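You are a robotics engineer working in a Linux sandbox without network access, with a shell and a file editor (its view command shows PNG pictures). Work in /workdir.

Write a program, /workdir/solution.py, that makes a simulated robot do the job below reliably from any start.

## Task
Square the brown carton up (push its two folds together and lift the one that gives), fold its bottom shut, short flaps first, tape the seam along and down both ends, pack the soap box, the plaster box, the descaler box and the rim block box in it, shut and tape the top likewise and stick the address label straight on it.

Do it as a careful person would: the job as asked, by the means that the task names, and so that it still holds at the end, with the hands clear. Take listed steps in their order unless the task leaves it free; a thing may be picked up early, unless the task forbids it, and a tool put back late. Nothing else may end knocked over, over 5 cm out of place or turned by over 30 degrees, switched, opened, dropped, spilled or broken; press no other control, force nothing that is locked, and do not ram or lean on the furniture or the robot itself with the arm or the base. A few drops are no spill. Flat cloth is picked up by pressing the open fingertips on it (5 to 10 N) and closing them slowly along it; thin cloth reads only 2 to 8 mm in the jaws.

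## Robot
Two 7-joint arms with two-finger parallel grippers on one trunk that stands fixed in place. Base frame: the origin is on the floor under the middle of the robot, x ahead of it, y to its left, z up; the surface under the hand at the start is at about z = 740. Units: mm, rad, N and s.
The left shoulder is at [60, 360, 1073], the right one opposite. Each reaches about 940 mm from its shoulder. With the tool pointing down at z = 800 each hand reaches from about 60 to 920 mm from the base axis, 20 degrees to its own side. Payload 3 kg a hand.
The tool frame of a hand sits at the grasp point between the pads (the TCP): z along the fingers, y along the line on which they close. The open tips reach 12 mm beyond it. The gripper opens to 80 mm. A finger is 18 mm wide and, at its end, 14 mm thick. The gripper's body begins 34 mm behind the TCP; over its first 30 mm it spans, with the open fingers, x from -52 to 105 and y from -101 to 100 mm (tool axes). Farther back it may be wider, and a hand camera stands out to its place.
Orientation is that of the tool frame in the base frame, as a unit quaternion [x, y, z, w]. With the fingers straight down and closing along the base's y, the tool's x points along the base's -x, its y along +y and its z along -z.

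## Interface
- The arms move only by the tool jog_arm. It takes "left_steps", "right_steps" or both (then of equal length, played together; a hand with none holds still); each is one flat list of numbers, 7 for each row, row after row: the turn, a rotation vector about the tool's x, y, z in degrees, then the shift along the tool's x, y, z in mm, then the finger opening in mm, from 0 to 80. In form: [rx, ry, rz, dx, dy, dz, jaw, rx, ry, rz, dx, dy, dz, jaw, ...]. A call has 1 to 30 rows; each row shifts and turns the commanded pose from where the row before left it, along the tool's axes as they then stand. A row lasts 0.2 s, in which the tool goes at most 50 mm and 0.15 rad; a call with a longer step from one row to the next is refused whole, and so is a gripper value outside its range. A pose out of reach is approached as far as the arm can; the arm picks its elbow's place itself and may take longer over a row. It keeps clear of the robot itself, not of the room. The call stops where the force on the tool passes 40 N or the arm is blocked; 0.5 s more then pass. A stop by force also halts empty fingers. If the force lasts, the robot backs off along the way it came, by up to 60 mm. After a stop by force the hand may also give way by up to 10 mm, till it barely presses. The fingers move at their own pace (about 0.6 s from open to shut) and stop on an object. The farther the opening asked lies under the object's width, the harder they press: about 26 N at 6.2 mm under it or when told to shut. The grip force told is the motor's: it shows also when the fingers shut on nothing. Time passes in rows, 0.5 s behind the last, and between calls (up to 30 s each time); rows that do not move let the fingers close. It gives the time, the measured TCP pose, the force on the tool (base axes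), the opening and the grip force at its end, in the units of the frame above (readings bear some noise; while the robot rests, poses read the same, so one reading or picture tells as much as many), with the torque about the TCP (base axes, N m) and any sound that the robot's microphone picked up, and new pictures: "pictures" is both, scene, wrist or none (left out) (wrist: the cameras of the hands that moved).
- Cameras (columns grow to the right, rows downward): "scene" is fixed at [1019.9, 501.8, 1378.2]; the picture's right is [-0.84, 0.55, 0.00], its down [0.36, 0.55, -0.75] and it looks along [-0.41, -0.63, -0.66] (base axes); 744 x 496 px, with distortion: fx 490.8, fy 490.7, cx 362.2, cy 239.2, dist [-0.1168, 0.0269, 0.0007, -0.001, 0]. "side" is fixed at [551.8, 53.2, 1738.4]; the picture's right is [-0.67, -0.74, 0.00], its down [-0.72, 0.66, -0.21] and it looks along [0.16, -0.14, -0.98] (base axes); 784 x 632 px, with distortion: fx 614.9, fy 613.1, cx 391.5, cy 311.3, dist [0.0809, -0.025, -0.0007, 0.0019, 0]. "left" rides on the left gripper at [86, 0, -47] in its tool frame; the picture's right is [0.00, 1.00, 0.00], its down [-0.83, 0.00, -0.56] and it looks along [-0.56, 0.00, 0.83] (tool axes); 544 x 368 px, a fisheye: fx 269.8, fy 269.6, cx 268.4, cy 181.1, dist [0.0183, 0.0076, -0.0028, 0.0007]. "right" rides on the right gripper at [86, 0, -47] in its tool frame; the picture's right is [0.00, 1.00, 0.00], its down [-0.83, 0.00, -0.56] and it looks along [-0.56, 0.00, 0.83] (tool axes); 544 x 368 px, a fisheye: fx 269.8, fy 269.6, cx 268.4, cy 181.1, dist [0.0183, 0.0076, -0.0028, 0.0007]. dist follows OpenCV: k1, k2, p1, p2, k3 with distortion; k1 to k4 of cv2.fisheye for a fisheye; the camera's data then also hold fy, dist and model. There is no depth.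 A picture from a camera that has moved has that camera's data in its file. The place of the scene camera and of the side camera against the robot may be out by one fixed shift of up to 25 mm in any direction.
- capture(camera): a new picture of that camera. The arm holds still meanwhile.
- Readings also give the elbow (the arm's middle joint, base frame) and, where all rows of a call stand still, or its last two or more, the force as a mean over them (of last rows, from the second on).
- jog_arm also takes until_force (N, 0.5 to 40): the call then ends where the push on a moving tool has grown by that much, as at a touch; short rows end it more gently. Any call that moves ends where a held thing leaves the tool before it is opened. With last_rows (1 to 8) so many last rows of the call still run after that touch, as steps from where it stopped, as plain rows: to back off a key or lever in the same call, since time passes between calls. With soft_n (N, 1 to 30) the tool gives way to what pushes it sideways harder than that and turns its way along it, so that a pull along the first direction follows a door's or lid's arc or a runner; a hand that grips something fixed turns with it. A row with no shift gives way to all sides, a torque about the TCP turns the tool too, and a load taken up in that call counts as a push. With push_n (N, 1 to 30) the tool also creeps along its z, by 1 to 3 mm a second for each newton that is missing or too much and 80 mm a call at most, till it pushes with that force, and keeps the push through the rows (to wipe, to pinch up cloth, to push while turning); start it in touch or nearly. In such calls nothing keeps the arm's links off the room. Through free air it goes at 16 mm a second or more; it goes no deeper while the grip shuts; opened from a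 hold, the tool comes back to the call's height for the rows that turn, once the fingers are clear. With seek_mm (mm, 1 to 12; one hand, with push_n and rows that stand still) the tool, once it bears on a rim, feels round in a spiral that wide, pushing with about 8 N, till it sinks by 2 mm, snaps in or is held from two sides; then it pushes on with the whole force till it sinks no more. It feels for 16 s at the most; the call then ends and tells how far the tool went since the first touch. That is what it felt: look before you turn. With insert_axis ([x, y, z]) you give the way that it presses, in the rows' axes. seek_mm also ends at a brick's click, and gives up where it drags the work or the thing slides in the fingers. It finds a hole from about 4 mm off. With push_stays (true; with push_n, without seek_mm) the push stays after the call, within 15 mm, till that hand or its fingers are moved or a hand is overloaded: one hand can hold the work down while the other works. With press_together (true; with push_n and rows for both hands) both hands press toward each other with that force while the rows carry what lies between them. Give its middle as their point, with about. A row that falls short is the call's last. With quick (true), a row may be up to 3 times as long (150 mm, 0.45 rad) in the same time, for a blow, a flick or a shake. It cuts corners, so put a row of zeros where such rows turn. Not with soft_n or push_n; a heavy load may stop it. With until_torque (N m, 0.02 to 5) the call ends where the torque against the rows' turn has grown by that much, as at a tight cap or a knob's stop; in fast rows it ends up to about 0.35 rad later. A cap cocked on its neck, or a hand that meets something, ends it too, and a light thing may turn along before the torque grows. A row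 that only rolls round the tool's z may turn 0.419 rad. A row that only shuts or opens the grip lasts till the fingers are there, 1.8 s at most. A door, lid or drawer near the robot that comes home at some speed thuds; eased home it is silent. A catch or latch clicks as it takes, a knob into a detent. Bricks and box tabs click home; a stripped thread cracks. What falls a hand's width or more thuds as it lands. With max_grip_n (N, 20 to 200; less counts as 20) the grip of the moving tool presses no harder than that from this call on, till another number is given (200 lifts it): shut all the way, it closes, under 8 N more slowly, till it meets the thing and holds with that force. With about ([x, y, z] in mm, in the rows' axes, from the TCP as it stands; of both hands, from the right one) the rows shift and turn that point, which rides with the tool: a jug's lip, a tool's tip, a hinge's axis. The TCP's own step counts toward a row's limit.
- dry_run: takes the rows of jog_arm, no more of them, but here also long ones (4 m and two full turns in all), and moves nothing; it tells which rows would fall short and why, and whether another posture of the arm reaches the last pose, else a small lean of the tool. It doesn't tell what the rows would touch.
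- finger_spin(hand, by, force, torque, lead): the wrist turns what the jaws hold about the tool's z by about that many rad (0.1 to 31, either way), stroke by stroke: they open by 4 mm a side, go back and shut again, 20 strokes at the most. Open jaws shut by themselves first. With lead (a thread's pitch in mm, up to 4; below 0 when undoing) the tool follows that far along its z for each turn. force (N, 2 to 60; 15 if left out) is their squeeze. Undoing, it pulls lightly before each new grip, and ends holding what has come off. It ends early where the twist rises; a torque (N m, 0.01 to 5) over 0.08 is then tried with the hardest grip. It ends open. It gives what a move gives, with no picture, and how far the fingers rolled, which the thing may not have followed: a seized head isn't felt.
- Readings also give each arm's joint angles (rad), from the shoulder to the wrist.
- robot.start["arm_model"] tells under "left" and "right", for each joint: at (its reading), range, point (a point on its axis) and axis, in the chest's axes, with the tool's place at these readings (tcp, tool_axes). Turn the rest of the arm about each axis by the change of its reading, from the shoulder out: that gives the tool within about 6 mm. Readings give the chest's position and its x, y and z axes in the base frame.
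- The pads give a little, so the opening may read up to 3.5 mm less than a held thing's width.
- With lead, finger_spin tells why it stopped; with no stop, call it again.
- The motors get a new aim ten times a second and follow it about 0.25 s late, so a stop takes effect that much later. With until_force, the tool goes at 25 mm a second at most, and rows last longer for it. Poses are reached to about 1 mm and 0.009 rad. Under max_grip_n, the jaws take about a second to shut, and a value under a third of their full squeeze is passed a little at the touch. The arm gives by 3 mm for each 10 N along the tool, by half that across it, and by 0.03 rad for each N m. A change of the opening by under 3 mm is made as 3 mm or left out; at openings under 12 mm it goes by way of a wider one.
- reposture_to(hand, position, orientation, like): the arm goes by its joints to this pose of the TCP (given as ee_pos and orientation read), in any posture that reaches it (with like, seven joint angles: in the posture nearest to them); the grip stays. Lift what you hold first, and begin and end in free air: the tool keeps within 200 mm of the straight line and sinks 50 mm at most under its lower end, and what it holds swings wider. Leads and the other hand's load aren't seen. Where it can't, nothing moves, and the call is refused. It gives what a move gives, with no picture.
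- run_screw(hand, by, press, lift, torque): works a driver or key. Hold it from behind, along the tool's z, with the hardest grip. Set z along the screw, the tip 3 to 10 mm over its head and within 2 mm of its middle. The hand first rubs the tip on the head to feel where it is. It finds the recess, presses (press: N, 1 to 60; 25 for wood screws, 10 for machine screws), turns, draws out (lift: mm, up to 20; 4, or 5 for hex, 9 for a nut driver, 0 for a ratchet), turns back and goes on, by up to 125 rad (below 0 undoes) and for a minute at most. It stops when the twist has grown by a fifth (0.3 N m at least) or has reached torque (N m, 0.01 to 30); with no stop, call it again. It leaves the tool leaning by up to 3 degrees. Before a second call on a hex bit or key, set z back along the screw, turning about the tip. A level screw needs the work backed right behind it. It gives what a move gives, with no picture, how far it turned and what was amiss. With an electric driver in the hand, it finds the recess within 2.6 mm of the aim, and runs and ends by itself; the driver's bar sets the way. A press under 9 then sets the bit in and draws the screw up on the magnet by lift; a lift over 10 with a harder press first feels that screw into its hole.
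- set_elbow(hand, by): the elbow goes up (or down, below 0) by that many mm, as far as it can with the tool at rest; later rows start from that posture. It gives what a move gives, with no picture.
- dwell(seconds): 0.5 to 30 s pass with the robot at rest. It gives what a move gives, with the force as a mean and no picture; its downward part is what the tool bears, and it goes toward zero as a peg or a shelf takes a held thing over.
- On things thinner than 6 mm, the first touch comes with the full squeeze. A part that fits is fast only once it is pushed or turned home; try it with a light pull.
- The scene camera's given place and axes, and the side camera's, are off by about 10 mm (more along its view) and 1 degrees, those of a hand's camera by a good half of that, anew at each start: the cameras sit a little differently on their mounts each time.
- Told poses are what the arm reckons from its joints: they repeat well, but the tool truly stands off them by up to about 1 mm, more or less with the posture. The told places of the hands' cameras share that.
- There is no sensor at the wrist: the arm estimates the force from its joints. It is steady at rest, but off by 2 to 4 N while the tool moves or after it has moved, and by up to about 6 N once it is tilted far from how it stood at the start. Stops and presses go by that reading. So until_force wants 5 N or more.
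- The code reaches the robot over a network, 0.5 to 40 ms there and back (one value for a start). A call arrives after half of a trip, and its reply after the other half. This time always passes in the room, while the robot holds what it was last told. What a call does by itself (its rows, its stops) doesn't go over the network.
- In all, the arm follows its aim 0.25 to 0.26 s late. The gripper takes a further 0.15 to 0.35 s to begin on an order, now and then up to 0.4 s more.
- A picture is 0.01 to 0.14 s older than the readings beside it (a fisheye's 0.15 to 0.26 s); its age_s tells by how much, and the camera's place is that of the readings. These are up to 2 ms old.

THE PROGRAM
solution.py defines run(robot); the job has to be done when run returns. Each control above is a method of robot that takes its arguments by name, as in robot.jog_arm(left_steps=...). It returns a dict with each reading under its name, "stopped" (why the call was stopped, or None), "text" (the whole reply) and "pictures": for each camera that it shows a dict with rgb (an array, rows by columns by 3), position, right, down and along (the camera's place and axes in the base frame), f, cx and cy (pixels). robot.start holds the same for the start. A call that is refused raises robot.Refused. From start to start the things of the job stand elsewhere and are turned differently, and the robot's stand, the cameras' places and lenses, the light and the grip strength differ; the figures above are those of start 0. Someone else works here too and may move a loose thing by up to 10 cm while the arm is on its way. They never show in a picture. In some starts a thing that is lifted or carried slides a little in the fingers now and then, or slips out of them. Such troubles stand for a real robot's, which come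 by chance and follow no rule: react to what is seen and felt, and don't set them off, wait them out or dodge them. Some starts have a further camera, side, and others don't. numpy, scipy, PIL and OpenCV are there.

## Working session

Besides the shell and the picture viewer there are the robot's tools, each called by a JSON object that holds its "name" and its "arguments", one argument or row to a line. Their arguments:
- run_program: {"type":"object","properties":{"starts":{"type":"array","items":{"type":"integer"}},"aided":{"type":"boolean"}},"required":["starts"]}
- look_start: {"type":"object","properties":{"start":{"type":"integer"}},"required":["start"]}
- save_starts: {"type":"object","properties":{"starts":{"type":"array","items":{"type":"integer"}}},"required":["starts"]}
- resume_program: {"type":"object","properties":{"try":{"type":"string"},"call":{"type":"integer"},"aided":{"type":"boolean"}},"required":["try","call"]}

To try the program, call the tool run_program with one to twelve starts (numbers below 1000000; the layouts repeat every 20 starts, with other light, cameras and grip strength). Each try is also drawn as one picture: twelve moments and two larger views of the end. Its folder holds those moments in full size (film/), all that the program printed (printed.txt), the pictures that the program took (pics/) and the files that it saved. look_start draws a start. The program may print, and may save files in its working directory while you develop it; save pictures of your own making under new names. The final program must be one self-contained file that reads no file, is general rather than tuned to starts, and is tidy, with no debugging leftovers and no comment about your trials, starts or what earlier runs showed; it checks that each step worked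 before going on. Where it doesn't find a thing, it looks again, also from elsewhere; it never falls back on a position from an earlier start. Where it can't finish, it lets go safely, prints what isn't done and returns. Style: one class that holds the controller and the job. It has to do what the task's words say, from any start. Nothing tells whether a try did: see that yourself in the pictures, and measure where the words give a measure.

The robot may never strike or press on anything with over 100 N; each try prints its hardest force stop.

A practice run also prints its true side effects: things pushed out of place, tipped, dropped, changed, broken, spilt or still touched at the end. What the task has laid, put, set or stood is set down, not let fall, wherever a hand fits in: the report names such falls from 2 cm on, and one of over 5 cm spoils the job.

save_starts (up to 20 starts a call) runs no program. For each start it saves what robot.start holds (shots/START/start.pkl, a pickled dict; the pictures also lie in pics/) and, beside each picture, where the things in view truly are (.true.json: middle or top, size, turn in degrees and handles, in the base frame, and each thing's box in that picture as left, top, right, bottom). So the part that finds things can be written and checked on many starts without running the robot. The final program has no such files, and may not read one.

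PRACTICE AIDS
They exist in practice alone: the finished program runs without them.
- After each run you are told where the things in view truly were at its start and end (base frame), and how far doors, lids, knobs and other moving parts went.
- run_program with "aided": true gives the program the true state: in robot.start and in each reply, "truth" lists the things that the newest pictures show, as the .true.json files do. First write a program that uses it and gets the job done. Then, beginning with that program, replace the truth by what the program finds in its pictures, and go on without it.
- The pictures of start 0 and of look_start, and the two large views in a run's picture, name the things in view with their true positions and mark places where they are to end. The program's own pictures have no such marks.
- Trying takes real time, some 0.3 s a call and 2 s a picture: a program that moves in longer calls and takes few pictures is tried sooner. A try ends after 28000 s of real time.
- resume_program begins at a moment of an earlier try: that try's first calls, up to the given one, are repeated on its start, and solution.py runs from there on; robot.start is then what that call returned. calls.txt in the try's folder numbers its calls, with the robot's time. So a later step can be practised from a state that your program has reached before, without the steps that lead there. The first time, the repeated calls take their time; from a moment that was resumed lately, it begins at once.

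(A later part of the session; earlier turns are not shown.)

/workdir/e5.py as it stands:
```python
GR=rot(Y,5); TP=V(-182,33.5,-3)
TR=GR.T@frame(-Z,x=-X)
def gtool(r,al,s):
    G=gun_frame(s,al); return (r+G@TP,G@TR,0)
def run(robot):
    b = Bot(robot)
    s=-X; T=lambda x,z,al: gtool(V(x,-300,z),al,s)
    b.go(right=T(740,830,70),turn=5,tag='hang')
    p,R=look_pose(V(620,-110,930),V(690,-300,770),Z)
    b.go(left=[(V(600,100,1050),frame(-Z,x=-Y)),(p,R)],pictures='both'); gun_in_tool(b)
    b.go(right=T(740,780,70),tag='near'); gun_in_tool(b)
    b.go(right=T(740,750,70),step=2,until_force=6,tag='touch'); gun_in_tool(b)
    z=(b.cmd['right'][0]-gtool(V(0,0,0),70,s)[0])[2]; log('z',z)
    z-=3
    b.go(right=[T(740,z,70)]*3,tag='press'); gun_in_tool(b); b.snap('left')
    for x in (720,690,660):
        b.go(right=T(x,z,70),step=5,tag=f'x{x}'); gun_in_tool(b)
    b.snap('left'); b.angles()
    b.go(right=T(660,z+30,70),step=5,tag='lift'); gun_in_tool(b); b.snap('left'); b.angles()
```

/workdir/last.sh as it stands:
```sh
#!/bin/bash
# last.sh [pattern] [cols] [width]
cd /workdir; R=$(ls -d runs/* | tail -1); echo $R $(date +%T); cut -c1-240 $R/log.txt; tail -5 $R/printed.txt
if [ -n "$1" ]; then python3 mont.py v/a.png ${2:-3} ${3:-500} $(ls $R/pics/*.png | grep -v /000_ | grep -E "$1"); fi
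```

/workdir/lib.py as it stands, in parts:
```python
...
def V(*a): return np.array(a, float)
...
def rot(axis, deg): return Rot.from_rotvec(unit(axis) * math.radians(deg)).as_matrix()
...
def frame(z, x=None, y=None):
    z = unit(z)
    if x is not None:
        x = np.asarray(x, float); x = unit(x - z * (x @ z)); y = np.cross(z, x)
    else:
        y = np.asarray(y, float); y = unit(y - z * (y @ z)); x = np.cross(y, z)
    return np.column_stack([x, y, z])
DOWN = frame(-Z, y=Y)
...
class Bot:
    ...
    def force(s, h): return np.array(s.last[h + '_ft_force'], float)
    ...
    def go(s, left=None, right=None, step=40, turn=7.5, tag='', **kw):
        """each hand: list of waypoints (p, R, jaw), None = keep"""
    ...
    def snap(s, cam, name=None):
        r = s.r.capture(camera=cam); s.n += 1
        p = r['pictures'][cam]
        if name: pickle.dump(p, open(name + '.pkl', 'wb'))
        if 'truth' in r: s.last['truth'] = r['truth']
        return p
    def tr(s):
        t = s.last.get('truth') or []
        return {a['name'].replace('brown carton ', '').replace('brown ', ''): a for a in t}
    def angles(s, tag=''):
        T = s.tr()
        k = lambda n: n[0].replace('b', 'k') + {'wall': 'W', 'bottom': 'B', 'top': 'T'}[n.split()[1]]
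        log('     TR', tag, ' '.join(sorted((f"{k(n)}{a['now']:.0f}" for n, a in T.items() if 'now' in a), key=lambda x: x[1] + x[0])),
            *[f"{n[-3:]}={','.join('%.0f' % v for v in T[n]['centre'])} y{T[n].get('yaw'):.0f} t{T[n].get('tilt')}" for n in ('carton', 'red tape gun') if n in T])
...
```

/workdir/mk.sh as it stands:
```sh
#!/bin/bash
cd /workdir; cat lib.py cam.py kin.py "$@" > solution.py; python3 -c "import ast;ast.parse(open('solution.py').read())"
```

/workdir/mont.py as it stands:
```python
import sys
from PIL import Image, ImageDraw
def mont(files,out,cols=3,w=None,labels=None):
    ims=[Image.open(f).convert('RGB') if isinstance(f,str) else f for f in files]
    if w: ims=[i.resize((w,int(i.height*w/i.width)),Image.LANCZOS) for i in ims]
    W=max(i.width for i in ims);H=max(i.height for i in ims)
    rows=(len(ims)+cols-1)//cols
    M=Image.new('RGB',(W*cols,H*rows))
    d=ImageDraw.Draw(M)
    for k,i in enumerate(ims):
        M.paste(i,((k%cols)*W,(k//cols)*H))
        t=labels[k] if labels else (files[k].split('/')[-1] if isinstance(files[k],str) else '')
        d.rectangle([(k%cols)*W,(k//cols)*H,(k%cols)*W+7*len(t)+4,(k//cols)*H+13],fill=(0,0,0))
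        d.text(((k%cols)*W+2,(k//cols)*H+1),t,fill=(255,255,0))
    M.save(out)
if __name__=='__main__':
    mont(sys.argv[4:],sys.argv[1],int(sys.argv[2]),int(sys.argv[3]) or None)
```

{"name": "resume_program", "arguments": {
  "try": "006_start8",
  "call": 6,
  "aided": true
}}

```text
start 8: the program ran to its end; ended at 33 s after 12 calls; force stops 0; side effects: supplies gun is still touched; picture: runs/007_start8/film.png
truly, at the start (base frame, mm): brown carton middle [760.0, -165.0, 742.0], turned -90.0 degrees; soap box middle [770.0, 40.0, 755.0], turned -87.0 degrees; brown carton inside top [715.0, -165.0, 828.0], turned -90.0 degrees; plaster box middle [770.0, 165.0, 753.0], turned -94.0 degrees; descaler box middle [675.0, 40.0, 757.0], turned -92.0 degrees; rim block box middle [675.0, 165.0, 756.0], turned -85.0 degrees; address label middle [895.0, 70.0, 815.0], turned -90.0 degrees; brown carton back bottom flap middle [666.0, -335.0, 752.0], turned to 0.0 degrees (shut 90.0, open 0.0); brown carton right bottom flap middle [670.0, -370.0, 745.0], turned to -0.0 degrees (shut 90.0, open 0.0); brown carton back wall middle [760.0, -335.0, 752.0], turned to 178.0 degrees (shut 90.0, open 0.0); brown carton front bottom flap middle [666.0, -165.0, 742.0], turned to 0.0 degrees (shut 90.0, open 0.0); brown carton right wall middle [760.0, -370.0, 745.0], turned to 2.0 degrees (shut 90.0, open 0.0); brown carton left bottom flap middle [670.0, -130.0, 749.0], turned to 0.0 degrees (shut 90.0, open 0.0); brown carton left wall middle [760.0, -130.0, 749.0], turned to 2.0 degrees (shut 90.0, open 0.0); label feeder middle [921.0, 70.0, 777.0], turned -90.0 degrees; brown carton back top flap middle [854.0, -335.0, 752.0], turned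 to 0.0 degrees (shut 90.0, open 0.0)
truly, at the end (base frame, mm): soap box middle [770.0, 40.0, 755.0], turned -87.0 degrees; brown carton inside top [715.0, -165.0, 829.0], turned -90.0 degrees; plaster box middle [770.0, 165.0, 753.0], turned -94.0 degrees; descaler box middle [675.0, 40.0, 757.0], turned -92.0 degrees; rim block box middle [675.0, 165.0, 756.0], turned -85.0 degrees; address label middle [895.0, 70.0, 815.0], turned -90.0 degrees; red tape gun middle [660.0, -299.0, 942.0], turned -1.0 degrees; brown carton left bottom flap middle [670.0, -130.0, 749.0], turned to 0.0 degrees (shut 90.0, open 0.0); brown carton front bottom flap middle [666.0, -165.0, 742.0], turned to 0.0 degrees (shut 90.0, open 0.0); brown carton left wall middle [760.0, -130.0, 749.0], turned to 2.0 degrees (shut 90.0, open 0.0); brown carton back bottom flap middle [666.0, -335.0, 751.0], turned to 0.4 degrees (shut 90.0, open 0.0); brown carton left top flap middle [850.0, -130.0, 749.0], turned to 0.0 degrees (shut 90.0, open 0.0); brown carton front top flap middle [854.0, -165.0, 742.0], turned to 0.0 degrees (shut 90.0, open 0.0); brown carton back wall middle [760.0, -335.0, 752.0], turned to 178.0 degrees (shut 90.0, open 0.0); brown carton right wall middle [760.0, -370.0, 745.0], turned to 2.0 degrees (shut 90.0, open 0.0); brown carton back top flap middle [854.0, -335.0, 752.0], turned to 0.0 degrees (shut 90.0, open 0.0)
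truly, parts that move: brown carton back bottom flap turns from 90 (shut) to 0 (open) degrees: 0 at the start, 0 to 0.5 on the way, 0.4 at the end; brown carton right bottom flap turns from 90 (shut) to 0 (open) degrees: -0 at the start, -0 to -0 on the way, -0 at the end; brown carton back wall turns from 90 (shut) to 0 (open) degrees: 178 at the start, 178 to 178 on the way, 178 at the end; brown carton front bottom flap turns from 90 (shut) to 0 (open) degrees: 0 at the start, 0 to 0 on the way, 0 at the end; brown carton right wall turns from 90 (shut) to 0 (open) degrees: 2 at the start, 2 to 2 on the way, 2 at the end; brown carton left bottom flap turns from 90 (shut) to 0 (open) degrees: 0 at the start, 0 to 0 on the way, 0 at the end; brown carton left wall turns from 90 (shut) to 0 (open) degrees: 2 at the start, 2 to 2 on the way, 2 at the end; brown carton back top flap turns from 90 (shut) to 0 (open) degrees: 0 at the start, 0 to 0 on the way, 0 at the end
```

```bash
cd /workdir; ./last.sh 'left' 2 700
```

```text
runs/007_start8 22:10:37
[1] 16s hang | r 710,-298,1013 F -0.1,0.8,-2.1 w22.1
[2] 22s  | l 634,-148,841 F -0.4,4.3,-3.7 w79.9
     gun in tool: centre [-45.  17.   2.] handle [48.  0. -6.] yaw 0.0 tilt 90
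[3] 23s near | r 709,-298,963 F -0.7,0.5,-2.9 w22.1
     gun in tool: centre [-45.  17.   1.] handle [48.  0. -7.] yaw 1.0 tilt 90
[4] 25s touch STOP:stopped in row 8 (right hand): the force on the tool changed | r 710,-297,952 err 1,-0,20/0 F 0.1,0.0,-2.6 w22.1
     gun in tool: centre [-45.  17.   1.] handle [47.  0. -7.] yaw 0.0 tilt 90
z 769.5182682155548
[5] 26s press | r 709,-296,952 err -0,0,3/0 F 0.3,-0.4,4.1 w22.1
     gun in tool: centre [-45.  18.   1.] handle [48. -0. -7.] yaw 0.0 tilt 90
[7] 27s x720 | r 689,-296,952 err 0,1,3/1 F 1.8,0.5,4.7 w22.1
     gun in tool: centre [-45.  17.   1.] handle [48. -0. -7.] yaw 0.0 tilt 90
[8] 29s x690 | r 659,-296,952 err 0,1,3/1 F 2.1,0.8,3.7 w22.1
     gun in tool: centre [-46.  17.   1.] handle [48. -0. -7.] yaw 0.0 tilt 90
[9] 31s x660 | r 629,-296,952 err -0,1,3/0 F 0.7,0.6,3.5 w22.1
     gun in tool: centre [-46.  17.   1.] handle [48.  0. -6.] yaw 0.0 tilt 90
     TR  fB0 kB0 lB0 fT-0 kT0 lT0 kW178 lW2 gun=661,-299,915 y0 t90
[11] 33s lift | r 628,-297,979 F -0.1,0.4,-3.3 w22.1
     gun in tool: centre [-45.  17.   1.] handle [48. -0. -7.] yaw -1.0 tilt 90
     TR  fB0 kB0 lB0 fT0 kT0 lT0 kW178 lW2 gun=660,-300,942 y-1 t90
```

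View /workdir/v/a.png

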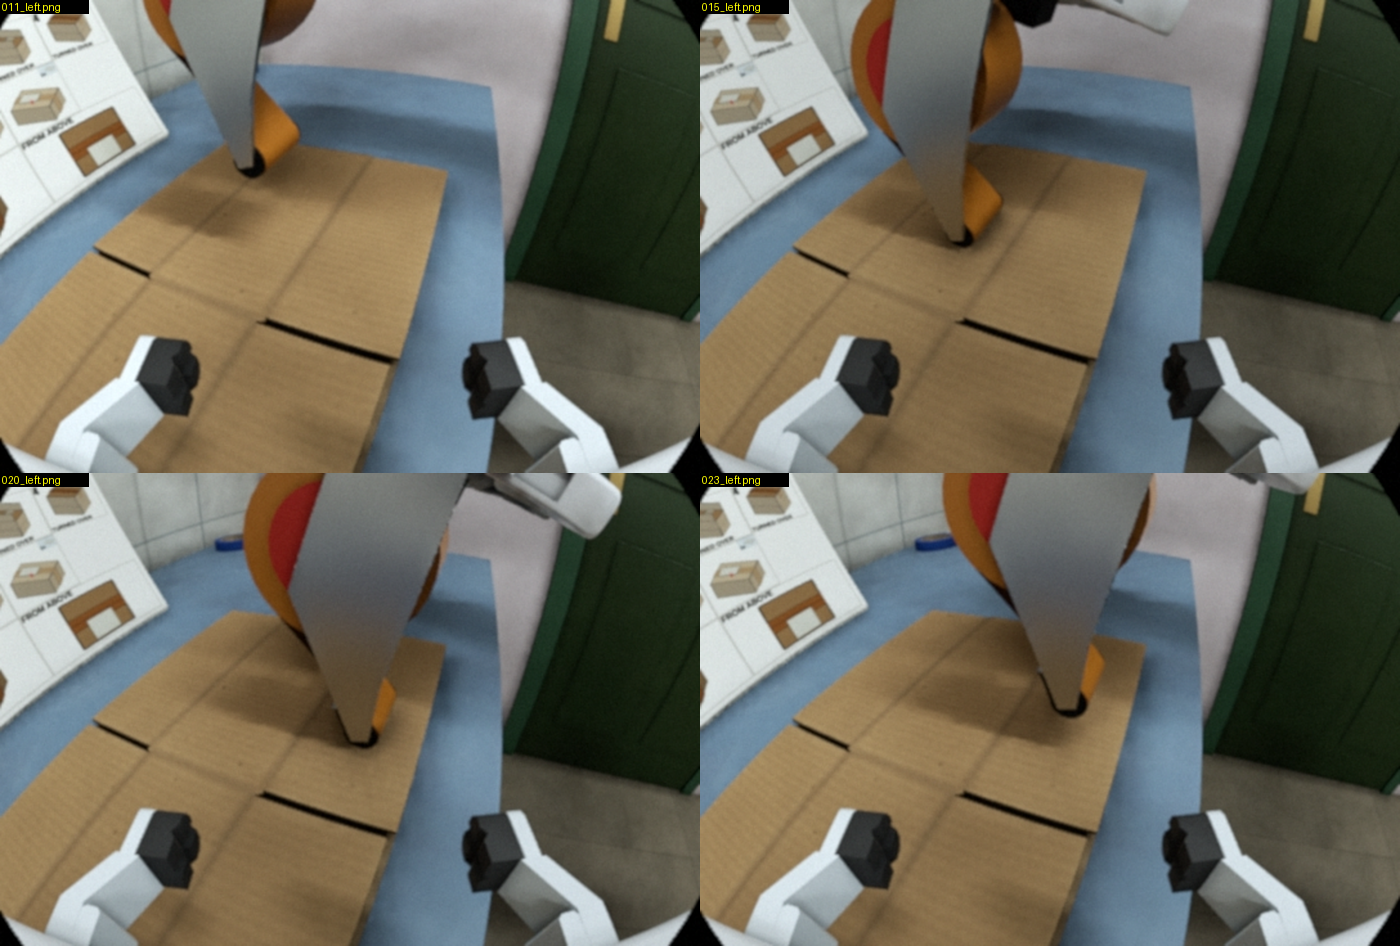

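```bash
cd /workdir
cat > e6.py <<'E'
def run(robot):
    b = Bot(robot)
    RL=rot(X,-10)@frame(-Z,x=Y)
    b.go(right=[(V(760,-250,900),DOWN,80),(V(760,-250,772),DOWN,80)],left=(V(560,150,1000),RL,60))
    b.go(right=(V(760,-250,745),DOWN,80),step=3,until_force=7,tag='touch')
    p=b.cmd['right'][0]-4*Z
    b.go(right=(p,DOWN,80),tag='press')
    b.go(right=(p+V(-100,-25,0),DOWN,80),step=12,tag='drag'); b.angles()
    b.go(right=(V(660,-275,830),DOWN,36),pictures='scene'); b.angles()
    c=b.tr()['carton']['centre']; x=c[0]; yl=c[1]+121; yr=yl-412
    RR=rot(X,16)@DOWN
    tipR=lambda y,z: V(x,y,z)-RR@V(0,-18,12)
    tipL=lambda y,z: V(x,y,z)-RL@V(-9,0,12)
    b.go(left=[(tipL(yl+10,850),RL,60),(tipL(yl+10,745),RL,60)],right=[(tipR(yr-10,850),RR,36),(tipR(yr-10,746),RR,36)],step=25)
    b.go(left=(tipL(yl,745),RL,60),step=3)
    b.go(right=(tipR(yr+25,746),RR,36),step=3,until_force=10,tag='push'); b.angles()
    p0=b.cmd['right'][0]
    c=p0+V(0,170,-6); r=165
    for th in (2,8,15,25,35,45,55):
        a=math.radians(th)
        b.go(right=(c+V(0,-r*math.cos(a),r*math.sin(a)),RR,36),left=(None,None,60),step=6,tag=f'th{th}',pictures='scene' if th==55 else None); b.angles()
        F=b.force('right'); r+=np.clip(0.3*(F@V(0,-math.cos(a),math.sin(a))-(10 if th<8 else 5)),-2,2)
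    b.go(left=(tipL(yl+60,900),RL,60),step=15); b.angles()
    def arc(t0,t1):
        nonlocal r
        for th in np.linspace(t0,t1,1+int(abs(t1-t0)/12)+1)[1:]:
            a=math.radians(th)
            b.go(right=(c+V(0,-r*math.cos(a),r*math.sin(a)),RR,36),step=8,tag=f'th{th:.0f} r{r:.0f}')
            F=b.force('right'); r+=np.clip(0.3*(F@V(0,-math.cos(a),math.sin(a))-4),-2,2)
        b.angles()
    b.go(left=(V(560,150,1000),RL,60))
    arc(55,90); b.snap('scene'); arc(90,130); b.snap('scene')
    for th in (120,110,100,90,80,70):
        a=math.radians(th)
        b.go(right=(c+V(0,-180*math.cos(a),178*math.sin(a)),RR,36),step=8,tag=f'back{th}'); b.angles()
    b.go(right=(b.cmd['right'][0]+V(0,-40,60),RR,36),step=10,pictures='scene'); b.angles()
E
./mk.sh e6.py
```

```text
(no output)
```

{"name": "run_program", "arguments": {
  "starts": [8],
  "aided": true
}}

```text
start 8: the program ran to its end; ended at 54 s after 33 calls; force stops 1, the hardest at 41 N; side effects: none; picture: runs/008_start8/film.png
truly, at the start (base frame, mm): brown carton middle [760.0, -165.0, 742.0], turned -90.0 degrees; soap box middle [770.0, 40.0, 755.0], turned -87.0 degrees; brown carton inside top [715.0, -165.0, 828.0], turned -90.0 degrees; plaster box middle [770.0, 165.0, 753.0], turned -94.0 degrees; descaler box middle [675.0, 40.0, 757.0], turned -92.0 degrees; rim block box middle [675.0, 165.0, 756.0], turned -85.0 degrees; address label middle [895.0, 70.0, 815.0], turned -90.0 degrees; brown carton back bottom flap middle [666.0, -335.0, 752.0], turned to 0.0 degrees (shut 90.0, open 0.0); brown carton right bottom flap middle [670.0, -370.0, 745.0], turned to -0.0 degrees (shut 90.0, open 0.0); brown carton back wall middle [760.0, -335.0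, 752.0], turned to 178.0 degrees (shut 90.0, open 0.0); brown carton front bottom flap middle [666.0, -165.0, 742.0], turned to 0.0 degrees (shut 90.0, open 0.0); brown carton right wall middle [760.0, -370.0, 745.0], turned to 2.0 degrees (shut 90.0, open 0.0); brown carton left bottom flap middle [670.0, -130.0, 749.0], turned to 0.0 degrees (shut 90.0, open 0.0); brown carton left wall middle [760.0, -130.0, 749.0], turned to 2.0 degrees (shut 90.0, open 0.0); label feeder middle [921.0, 70.0, 777.0], turned -90.0 degrees; brown carton back top flap middle [854.0, -335.0, 752.0], turned to 0.0 degrees (shut 90.0, open 0.0)
truly, at the end (base frame, mm): brown carton middle [694.0, -153.0, 742.0], turned -92.0 degrees; soap box middle [770.0, 40.0, 755.0], turned -87.0 degrees; brown carton inside top [650.0, -152.0, 828.0], turned -92.0 degrees; plaster box middle [770.0, 165.0, 753.0], turned -94.0 degrees; descaler box middle [675.0, 40.0, 757.0], turned -92.0 degrees; rim block box middle [675.0, 165.0, 756.0], turned -85.0 degrees; address label middle [895.0, 70.0, 815.0], turned -90.0 degrees; brown carton back wall middle [689.0, -323.0, 752.0], turned to 178.0 degrees (shut 90.0, open 0.0); brown carton back top flap middle [783.0, -326.0, 752.0], turned to -0.4 degrees (shut 90.0, open 0.0); brown carton right bottom flap middle [598.0, -355.0, 745.0], turned to 0.4 degrees (shut 90.0, open 0.0); brown carton back bottom flap middle [595.0, -320.0, 752.0], turned to -0.2 degrees (shut 90.0, open 0.0); red tape gun middle [784.0, -586.0, 769.0], turned 10.0 degrees; brown carton front top flap middle [788.0, -157.0, 742.0], turned to 0.9 degrees (shut 90.0, open 0.0); brown carton front bottom flap middle [601.0, -150.0, 742.0], turned to 0.5 degrees (shut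 90.0, open 0.0); brown carton left wall middle [696.0, -118.0, 749.0], turned to 2.0 degrees (shut 90.0, open 0.0); brown carton left bottom flap middle [606.0, -115.0, 749.0], turned to -0.8 degrees (shut 90.0, open 0.0)
truly, parts that move: brown carton back bottom flap turns from 90 (shut) to 0 (open) degrees: 0 at the start, -0.2 to 0 on the way, -0.2 at the end; brown carton right bottom flap turns from 90 (shut) to 0 (open) degrees: -0 at the start, -0 to 0.4 on the way, 0.4 at the end; brown carton back wall turns from 90 (shut) to 0 (open) degrees: 178 at the start, 177.9 to 178 on the way, 178 at the end; brown carton front bottom flap turns from 90 (shut) to 0 (open) degrees: 0 at the start, 0 to 0.5 on the way, 0.5 at the end; brown carton right wall turns from 90 (shut) to 0 (open) degrees: 2 at the start, 2 to 2.1 on the way, 2 at the end; brown carton left bottom flap turns from 90 (shut) to 0 (open) degrees: 0 at the start, -0.8 to 0 on the way, -0.8 at the end; brown carton left wall turns from 90 (shut) to 0 (open) degrees: 2 at the start, 2 to 2.1 on the way, 2 at the end; brown carton back top flap turns from 90 (shut) to 0 (open) degrees: 0 at the start, -0.4 to 0 on the way, -0.4 at the end
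```

```bash
cd /workdir; ./last.sh 'scene' 3 500 | sed -E 's/[a-z][BT]-?0 //g; s/gun=.*//; s/ w[0-9.]+//g'
```

```text
runs/008_start8 22:15:13
[1] 4s  | l 560,150,1000 F -0.2,2.6,-0.8 | r 760,-251,772 F -0.2,0.0,0.9
[2] 6s touch STOP:stopped in row 5 (right hand): the force on the tool changed | r 759,-250,766 err -1,-0,20/0 F 0.6,-0.3,1.3
[3] 6s press | r 760,-250,765 err 0,0,4/0 F -2.4,-0.6,8.1
[4] 9s drag | r 662,-275,766 err 2,0,4/0 F 1.9,1.4,6.8
     TR  kW178 lW2 rW2 ton=690,-187,742 y-93 t0
[5] 10s  | r 660,-276,829 F 0.8,-0.7,0.7
     TR  kW178 lW2 rW2 ton=690,-187,742 y-93 t0
[6] 14s  | l 690,-46,755 F -1.1,1.7,-1.2 | r 691,-474,762 F -0.2,0.2,1.2
[7] 15s  | l 689,-56,755 F -2.9,4.2,-2.8
[8] 18s push STOP:stopped in row 9 (right hand): the force on the tool changed | r 691,-460,762 err 1,-21,-0/1 F 0.1,-2.5,-0.2
     TR  kW178 lW2 rW2 ton=691,-184,742 y-93 t0
[9] 18s th2 | l 690,-51,755 err -0,4,-0/1 F -2.3,8.8,-2.5 | r 690,-457,762 err -0,-3,0/0 F 2.2,-7.4,-0.1
     TR  kW178 lW2 rW2 ton=691,-181,742 y-93 t0
[10] 20s th8 | l 690,-50,755 err 0,5,-1/1 F -2.6,9.8,-2.5 | r 692,-456,779 err 1,-3,0/0 F 0.5,-7.6,0.4
     TR  kW178 lW2 rW2 ton=691,-181,747 y-93 t2
[11] 21s th15 | l 690,-50,755 err 0,5,-1/1 F -2.6,10.7,-2.6 | r 691,-453,800 err 0,-4,1/0 F 0.6,-9.9,1.2
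     TR  kW178 lW2 rW2 ton=691,-180,753 y-93 t5
[12] 22s th25 | l 690,-48,755 err 0,7,-1/1 F -3.1,13.1,-2.1 | r 692,-448,828 err 1,-8,2/0 F 2.3,-12.7,0.5
     TR  kW178 lW2 rW2 ton=691,-178,761 y-93 t9
[13] 24s th35 | l 691,-47,754 err 1,8,-1/1 F -3.1,16.7,-1.1 | r 692,-434,855 err 1,-6,2/0 F 1.8,-11.7,4.0
     TR  kW178 lW2 rW2 ton=693,-173,773 y-92 t15
[14] 26s th45 | l 691,-46,754 err 1,9,-1/1 F -3.1,17.6,-1.0 | r 692,-422,881 err 2,-12,5/1 F 2.9,-21.8,6.9
     resync right
     TR  kW178 lW2 rW2 ton=693,-170,781 y-92 t19
[15] 28s th55 STOP:stopped in row 7 (right hand): the force on the tool passed  | l 691,-41,754 err 1,14,-1/2 F -0.5,3.4,-2.7 | r 694,-408,899 err 3,-19,2/1 F -0.4,0.2,1.5
     TR  kW178 lW2 ton=693,-164,785 y-92 t21
[16] 30s  | l 690,5,910 F -0.3,1.9,-1.9
     ! heard: thud
     TR  lB-1 lT-1 rT1 kW178 lW2 ton=694,-153,742 y-92 t0 
[17] 33s  | l 561,150,1000 F -1.7,2.0,-1.3
[18] 35s th67 r171 | r 690,-359,913 F -0.1,0.2,-0.1
[19] 36s th78 r170 | r 690,-326,923 F 0.0,-1.0,-0.4
[20] 38s th90 r169 | r 690,-291,925 F 0.2,-1.4,0.0
     TR  lB-1 fT1 lT-1 rT1 kW178 lW2 ton=694,-153,742 y-92 t0
[22] 39s th100 r168 | r 690,-262,921 F -0.5,-1.3,0.5
[23] 41s th110 r166 | r 691,-234,912 F 0.5,-0.8,0.1
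[24] 42s th120 r165 | r 690,-209,898 err -0,-2,-1/0 F 0.4,-0.4,1.0
[25] 43s th130 r164 | r 691,-186,882 err -0,-2,-0/0 F 0.1,-0.3,0.8
     TR  lB-1 fT1 lT-1 kW178 lW2 rW2 ton=694,-153,742 y-92 t0
[27] 45s back120 | r 690,-201,910 F -0.5,1.4,-0.6
     TR  lB-1 fT1 lT-1 kW178 lW2 rW2 ton=694,-153,742 y-92 t0
[28] 46s back110 | r 691,-230,923 F -0.3,1.1,-0.5
     TR  lB-1 fT1 lT-1 kW178 lW2 rW2 ton=694,-153,742 y-92 t0
[29] 48s back100 | r 690,-260,931 F 1.2,0.2,0.5
     TR  lB-1 fT1 kW178 lW2 rW2 ton=694,-153,742 y-92 t0
[30] 49s back90 | r 691,-291,934 F 0.8,0.8,1.0
     TR  fT1 lT-1 kW178 lW2 rW2 ton=694,-153,742 y-92 t0
[31] 50s back80 | r 690,-322,931 F -0.2,1.2,0.7
     TR  fT1 lT-1 kW178 lW2 rW2 ton=694,-153,742 y-92 t0
[32] 52s back70 | r 690,-353,922 err -0,-2,-1/0 F 1.1,0.7,0.8
     TR  fT1 kW178 lW2 rW2 ton=694,-153,742 y-92 t0 
[33] 54s  | r 690,-392,984 F -0.1,1.2,-0.3
     TR  lB-1 fT1 kW178 lW2 ton=694,-153,742 y-92 t0 
```

```bash
cd /workdir && ls && cat lib.py && cat mk.sh last.sh
```

```text
cam.py
e1.py
e2.py
e3.py
e4.py
e5.py
e6.py
gunlib.py
kin.py
last.sh
lib.py
mk.sh
mont.py
off.py
pics
plan.py
runs
shots
solution.py
start0
v
import math, pickle, os, time
import numpy as np
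import cv2
from scipy.spatial.transform import Rotation as Rot, Slerp

def V(*a): return np.array(a, float)
def unit(v):
    v = np.asarray(v, float); return v / np.linalg.norm(v)
def rot(axis, deg): return Rot.from_rotvec(unit(axis) * math.radians(deg)).as_matrix()
X, Y, Z = np.eye(3)
def frame(z, x=None, y=None):
    z = unit(z)
    if x is not None:
        x = np.asarray(x, float); x = unit(x - z * (x @ z)); y = np.cross(z, x)
    else:
        y = np.asarray(y, float); y = unit(y - z * (y @ z)); x = np.cross(y, z)
    return np.column_stack([x, y, z])
DOWN = frame(-Z, y=Y)
CAM_P = V(86, 0, -47); CAM_ALONG = unit([-0.563, 0, 0.826])
def look_pose(eye, target, xdir):
    """tool pose which puts the hand camera at eye looking at target"""
    a = unit(np.asarray(target, float) - eye)
    Rc = frame(a, x=xdir)
    Rt = frame(CAM_ALONG, x=X)
    R = Rc @ Rt.T
    return np.asarray(eye, float) - R @ CAM_P, R

_log = None
def log(*a):
    global _log
    if _log is None: _log = open('log.txt', 'w')
    print(*a, file=_log, flush=True)
class Bot:
    def __init__(s, robot):
        s.r = robot; s.last = robot.start; s.jaw = {}; s.cmd = {}; s.n = 0
        for h in ('left', 'right'):
            s.cmd[h] = s.pose(h); s.jaw[h] = 0 if s.last[h + '_finger_force'] > 10 else min(80, max(0, s.last[h + '_gripper_width']))
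    def pose(s, h):
        return np.array(s.last[h + '_ee_pos'], float), Rot.from_quat(s.last[h + '_orientation']).as_matrix()
    def force(s, h): return np.array(s.last[h + '_ft_force'], float)
    def rows(s, h, path):
        p, R = s.cmd[h]; out = []
        for q, S, j in path:
            out += list(np.degrees(Rot.from_matrix(R.T @ S).as_rotvec())) + list(R.T @ (q - p)) + [j]
            p, R = q, S
        return [float(v) for v in out]
    def show(s, tag='', hands=('left', 'right')):
        L = s.last; f = lambda v, n=0: ','.join(f'{x:.{n}f}' for x in v)
        t = f"[{s.n}] {L['clock']:.0f}s {tag}" + (' STOP:' + L['stopped'][:60] if L['stopped'] else '')
        for h in hands:
            p, R = s.pose(h); q, S = s.cmd[h]; e = np.linalg.norm(p - q); a = math.degrees(Rot.from_matrix(R.T @ S).magnitude())
            t += f" | {h[0]} {f(p)}" + (f" err {f(p - q)}/{a:.0f}" if e > 2 or a > 1.5 else '') + f" F {f(L[h + '_ft_force'], 1)} w{L[h + '_gripper_width']:.1f}"
            if s.verbose: t += f" T {f(L[h + '_torque'], 2)} q {f(L[h + '_joint angles'], 1)}"
        log(t)
    verbose = False
    def play(s, paths, tag='', **kw):
        n = len(next(iter(paths.values())))
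        pics = kw.pop('pictures', None)
        for a in range(0, n, 30):
            k = dict(kw)
            if pics and a + 30 >= n: k['pictures'] = pics
            for h in paths: k[h + '_steps'] = s.rows(h, paths[h][a:a + 30])
            s.last = s.r.jog_arm(**k); s.n += 1
            for h in paths:
                q, S, j = paths[h][a:a + 30][-1]; s.cmd[h] = (q, S); s.jaw[h] = j
            if s.last['stopped']:
                s.show(tag, paths)
                for h in paths: s.cmd[h] = s.pose(h)
                return s.last
        s.show(tag, paths)
        extra = [l for l in s.last['text'].split('\n') if not l.startswith(('clock', 'left', 'right', 'chest', 'truth', 'stops so far'))]
        if extra: log('     !', ' | '.join(extra)[:500])
        for h in paths:
            if np.linalg.norm(s.pose(h)[0] - s.cmd[h][0]) > 12: s.cmd[h] = s.pose(h); log('     resync', h)
        return s.last
    def go(s, left=None, right=None, step=40, turn=7.5, tag='', **kw):
        """each hand: list of waypoints (p, R, jaw), None = keep"""
        W = {h: (w if isinstance(w, list) else [w]) for h, w in (('left', left), ('right', right)) if w is not None}
        m = max(len(w) for w in W.values())
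        cur = {h: (*s.cmd[h], s.jaw[h]) for h in W}; paths = {h: [] for h in W}
        for i in range(m):
            nxt = {}; n = 1
            for h in W:
                w = tuple(W[h][i]) if i < len(W[h]) else ()
                w = w + (None,) * (3 - len(w))
                nxt[h] = tuple(c if v is None else (np.asarray(v, float) if k < 2 else v) for k, (v, c) in enumerate(zip(w, cur[h])))
                n = max(n, math.ceil(np.linalg.norm(nxt[h][0] - cur[h][0]) / step - 1e-6),
                        math.ceil(math.degrees(Rot.from_matrix(cur[h][1].T @ nxt[h][1]).magnitude()) / turn - 1e-6))
            for h in W:
                rv = Rot.from_matrix(cur[h][1].T @ nxt[h][1]).as_rotvec()
                for k in range(1, n + 1):
                    t = k / n
                    paths[h].append((cur[h][0] + t * (nxt[h][0] - cur[h][0]), cur[h][1] @ Rot.from_rotvec(rv * t).as_matrix(), nxt[h][2]))
                cur[h] = nxt[h]
        return s.play(paths, tag, **kw)
    def snap(s, cam, name=None):
        r = s.r.capture(camera=cam); s.n += 1
        p = r['pictures'][cam]
        if name: pickle.dump(p, open(name + '.pkl', 'wb'))
        if 'truth' in r: s.last['truth'] = r['truth']
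        return p
    def tr(s):
        t = s.last.get('truth') or []
        return {a['name'].replace('brown carton ', '').replace('brown ', ''): a for a in t}
    def angles(s, tag=''):
        T = s.tr()
        k = lambda n: n[0].replace('b', 'k') + {'wall': 'W', 'bottom': 'B', 'top': 'T'}[n.split()[1]]
        log('     TR', tag, ' '.join(sorted((f"{k(n)}{a['now']:.0f}" for n, a in T.items() if 'now' in a), key=lambda x: x[1] + x[0])),
            *[f"{n[-3:]}={','.join('%.0f' % v for v in T[n]['centre'])} y{T[n].get('yaw'):.0f} t{T[n].get('tilt')}" for n in ('carton', 'red tape gun') if n in T])
    def repost(s, h, p, R, like=None, tag=''):
        k = {} if like is None else {'like': [float(v) for v in like]}
        s.last = s.r.reposture_to(hand=h, position=[float(v) for v in p], orientation=[float(v) for v in Rot.from_matrix(R).as_quat()], **k); s.n += 1
        s.cmd[h] = (np.array(p, float), R); s.show('repost ' + tag, (h,))
        if np.linalg.norm(s.pose(h)[0] - p) > 6: s.cmd[h] = s.pose(h)
#!/bin/bash
cd /workdir; cat lib.py cam.py kin.py "$@" > solution.py; python3 -c "import ast;ast.parse(open('solution.py').read())"
#!/bin/bash
# last.sh [pattern] [cols] [width]
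cd /workdir; R=$(ls -d runs/* | tail -1); echo $R $(date +%T); cut -c1-240 $R/log.txt; tail -5 $R/printed.txt
if [ -n "$1" ]; then python3 mont.py v/a.png ${2:-3} ${3:-500} $(ls $R/pics/*.png | grep -v /000_ | grep -E "$1"); fi
```

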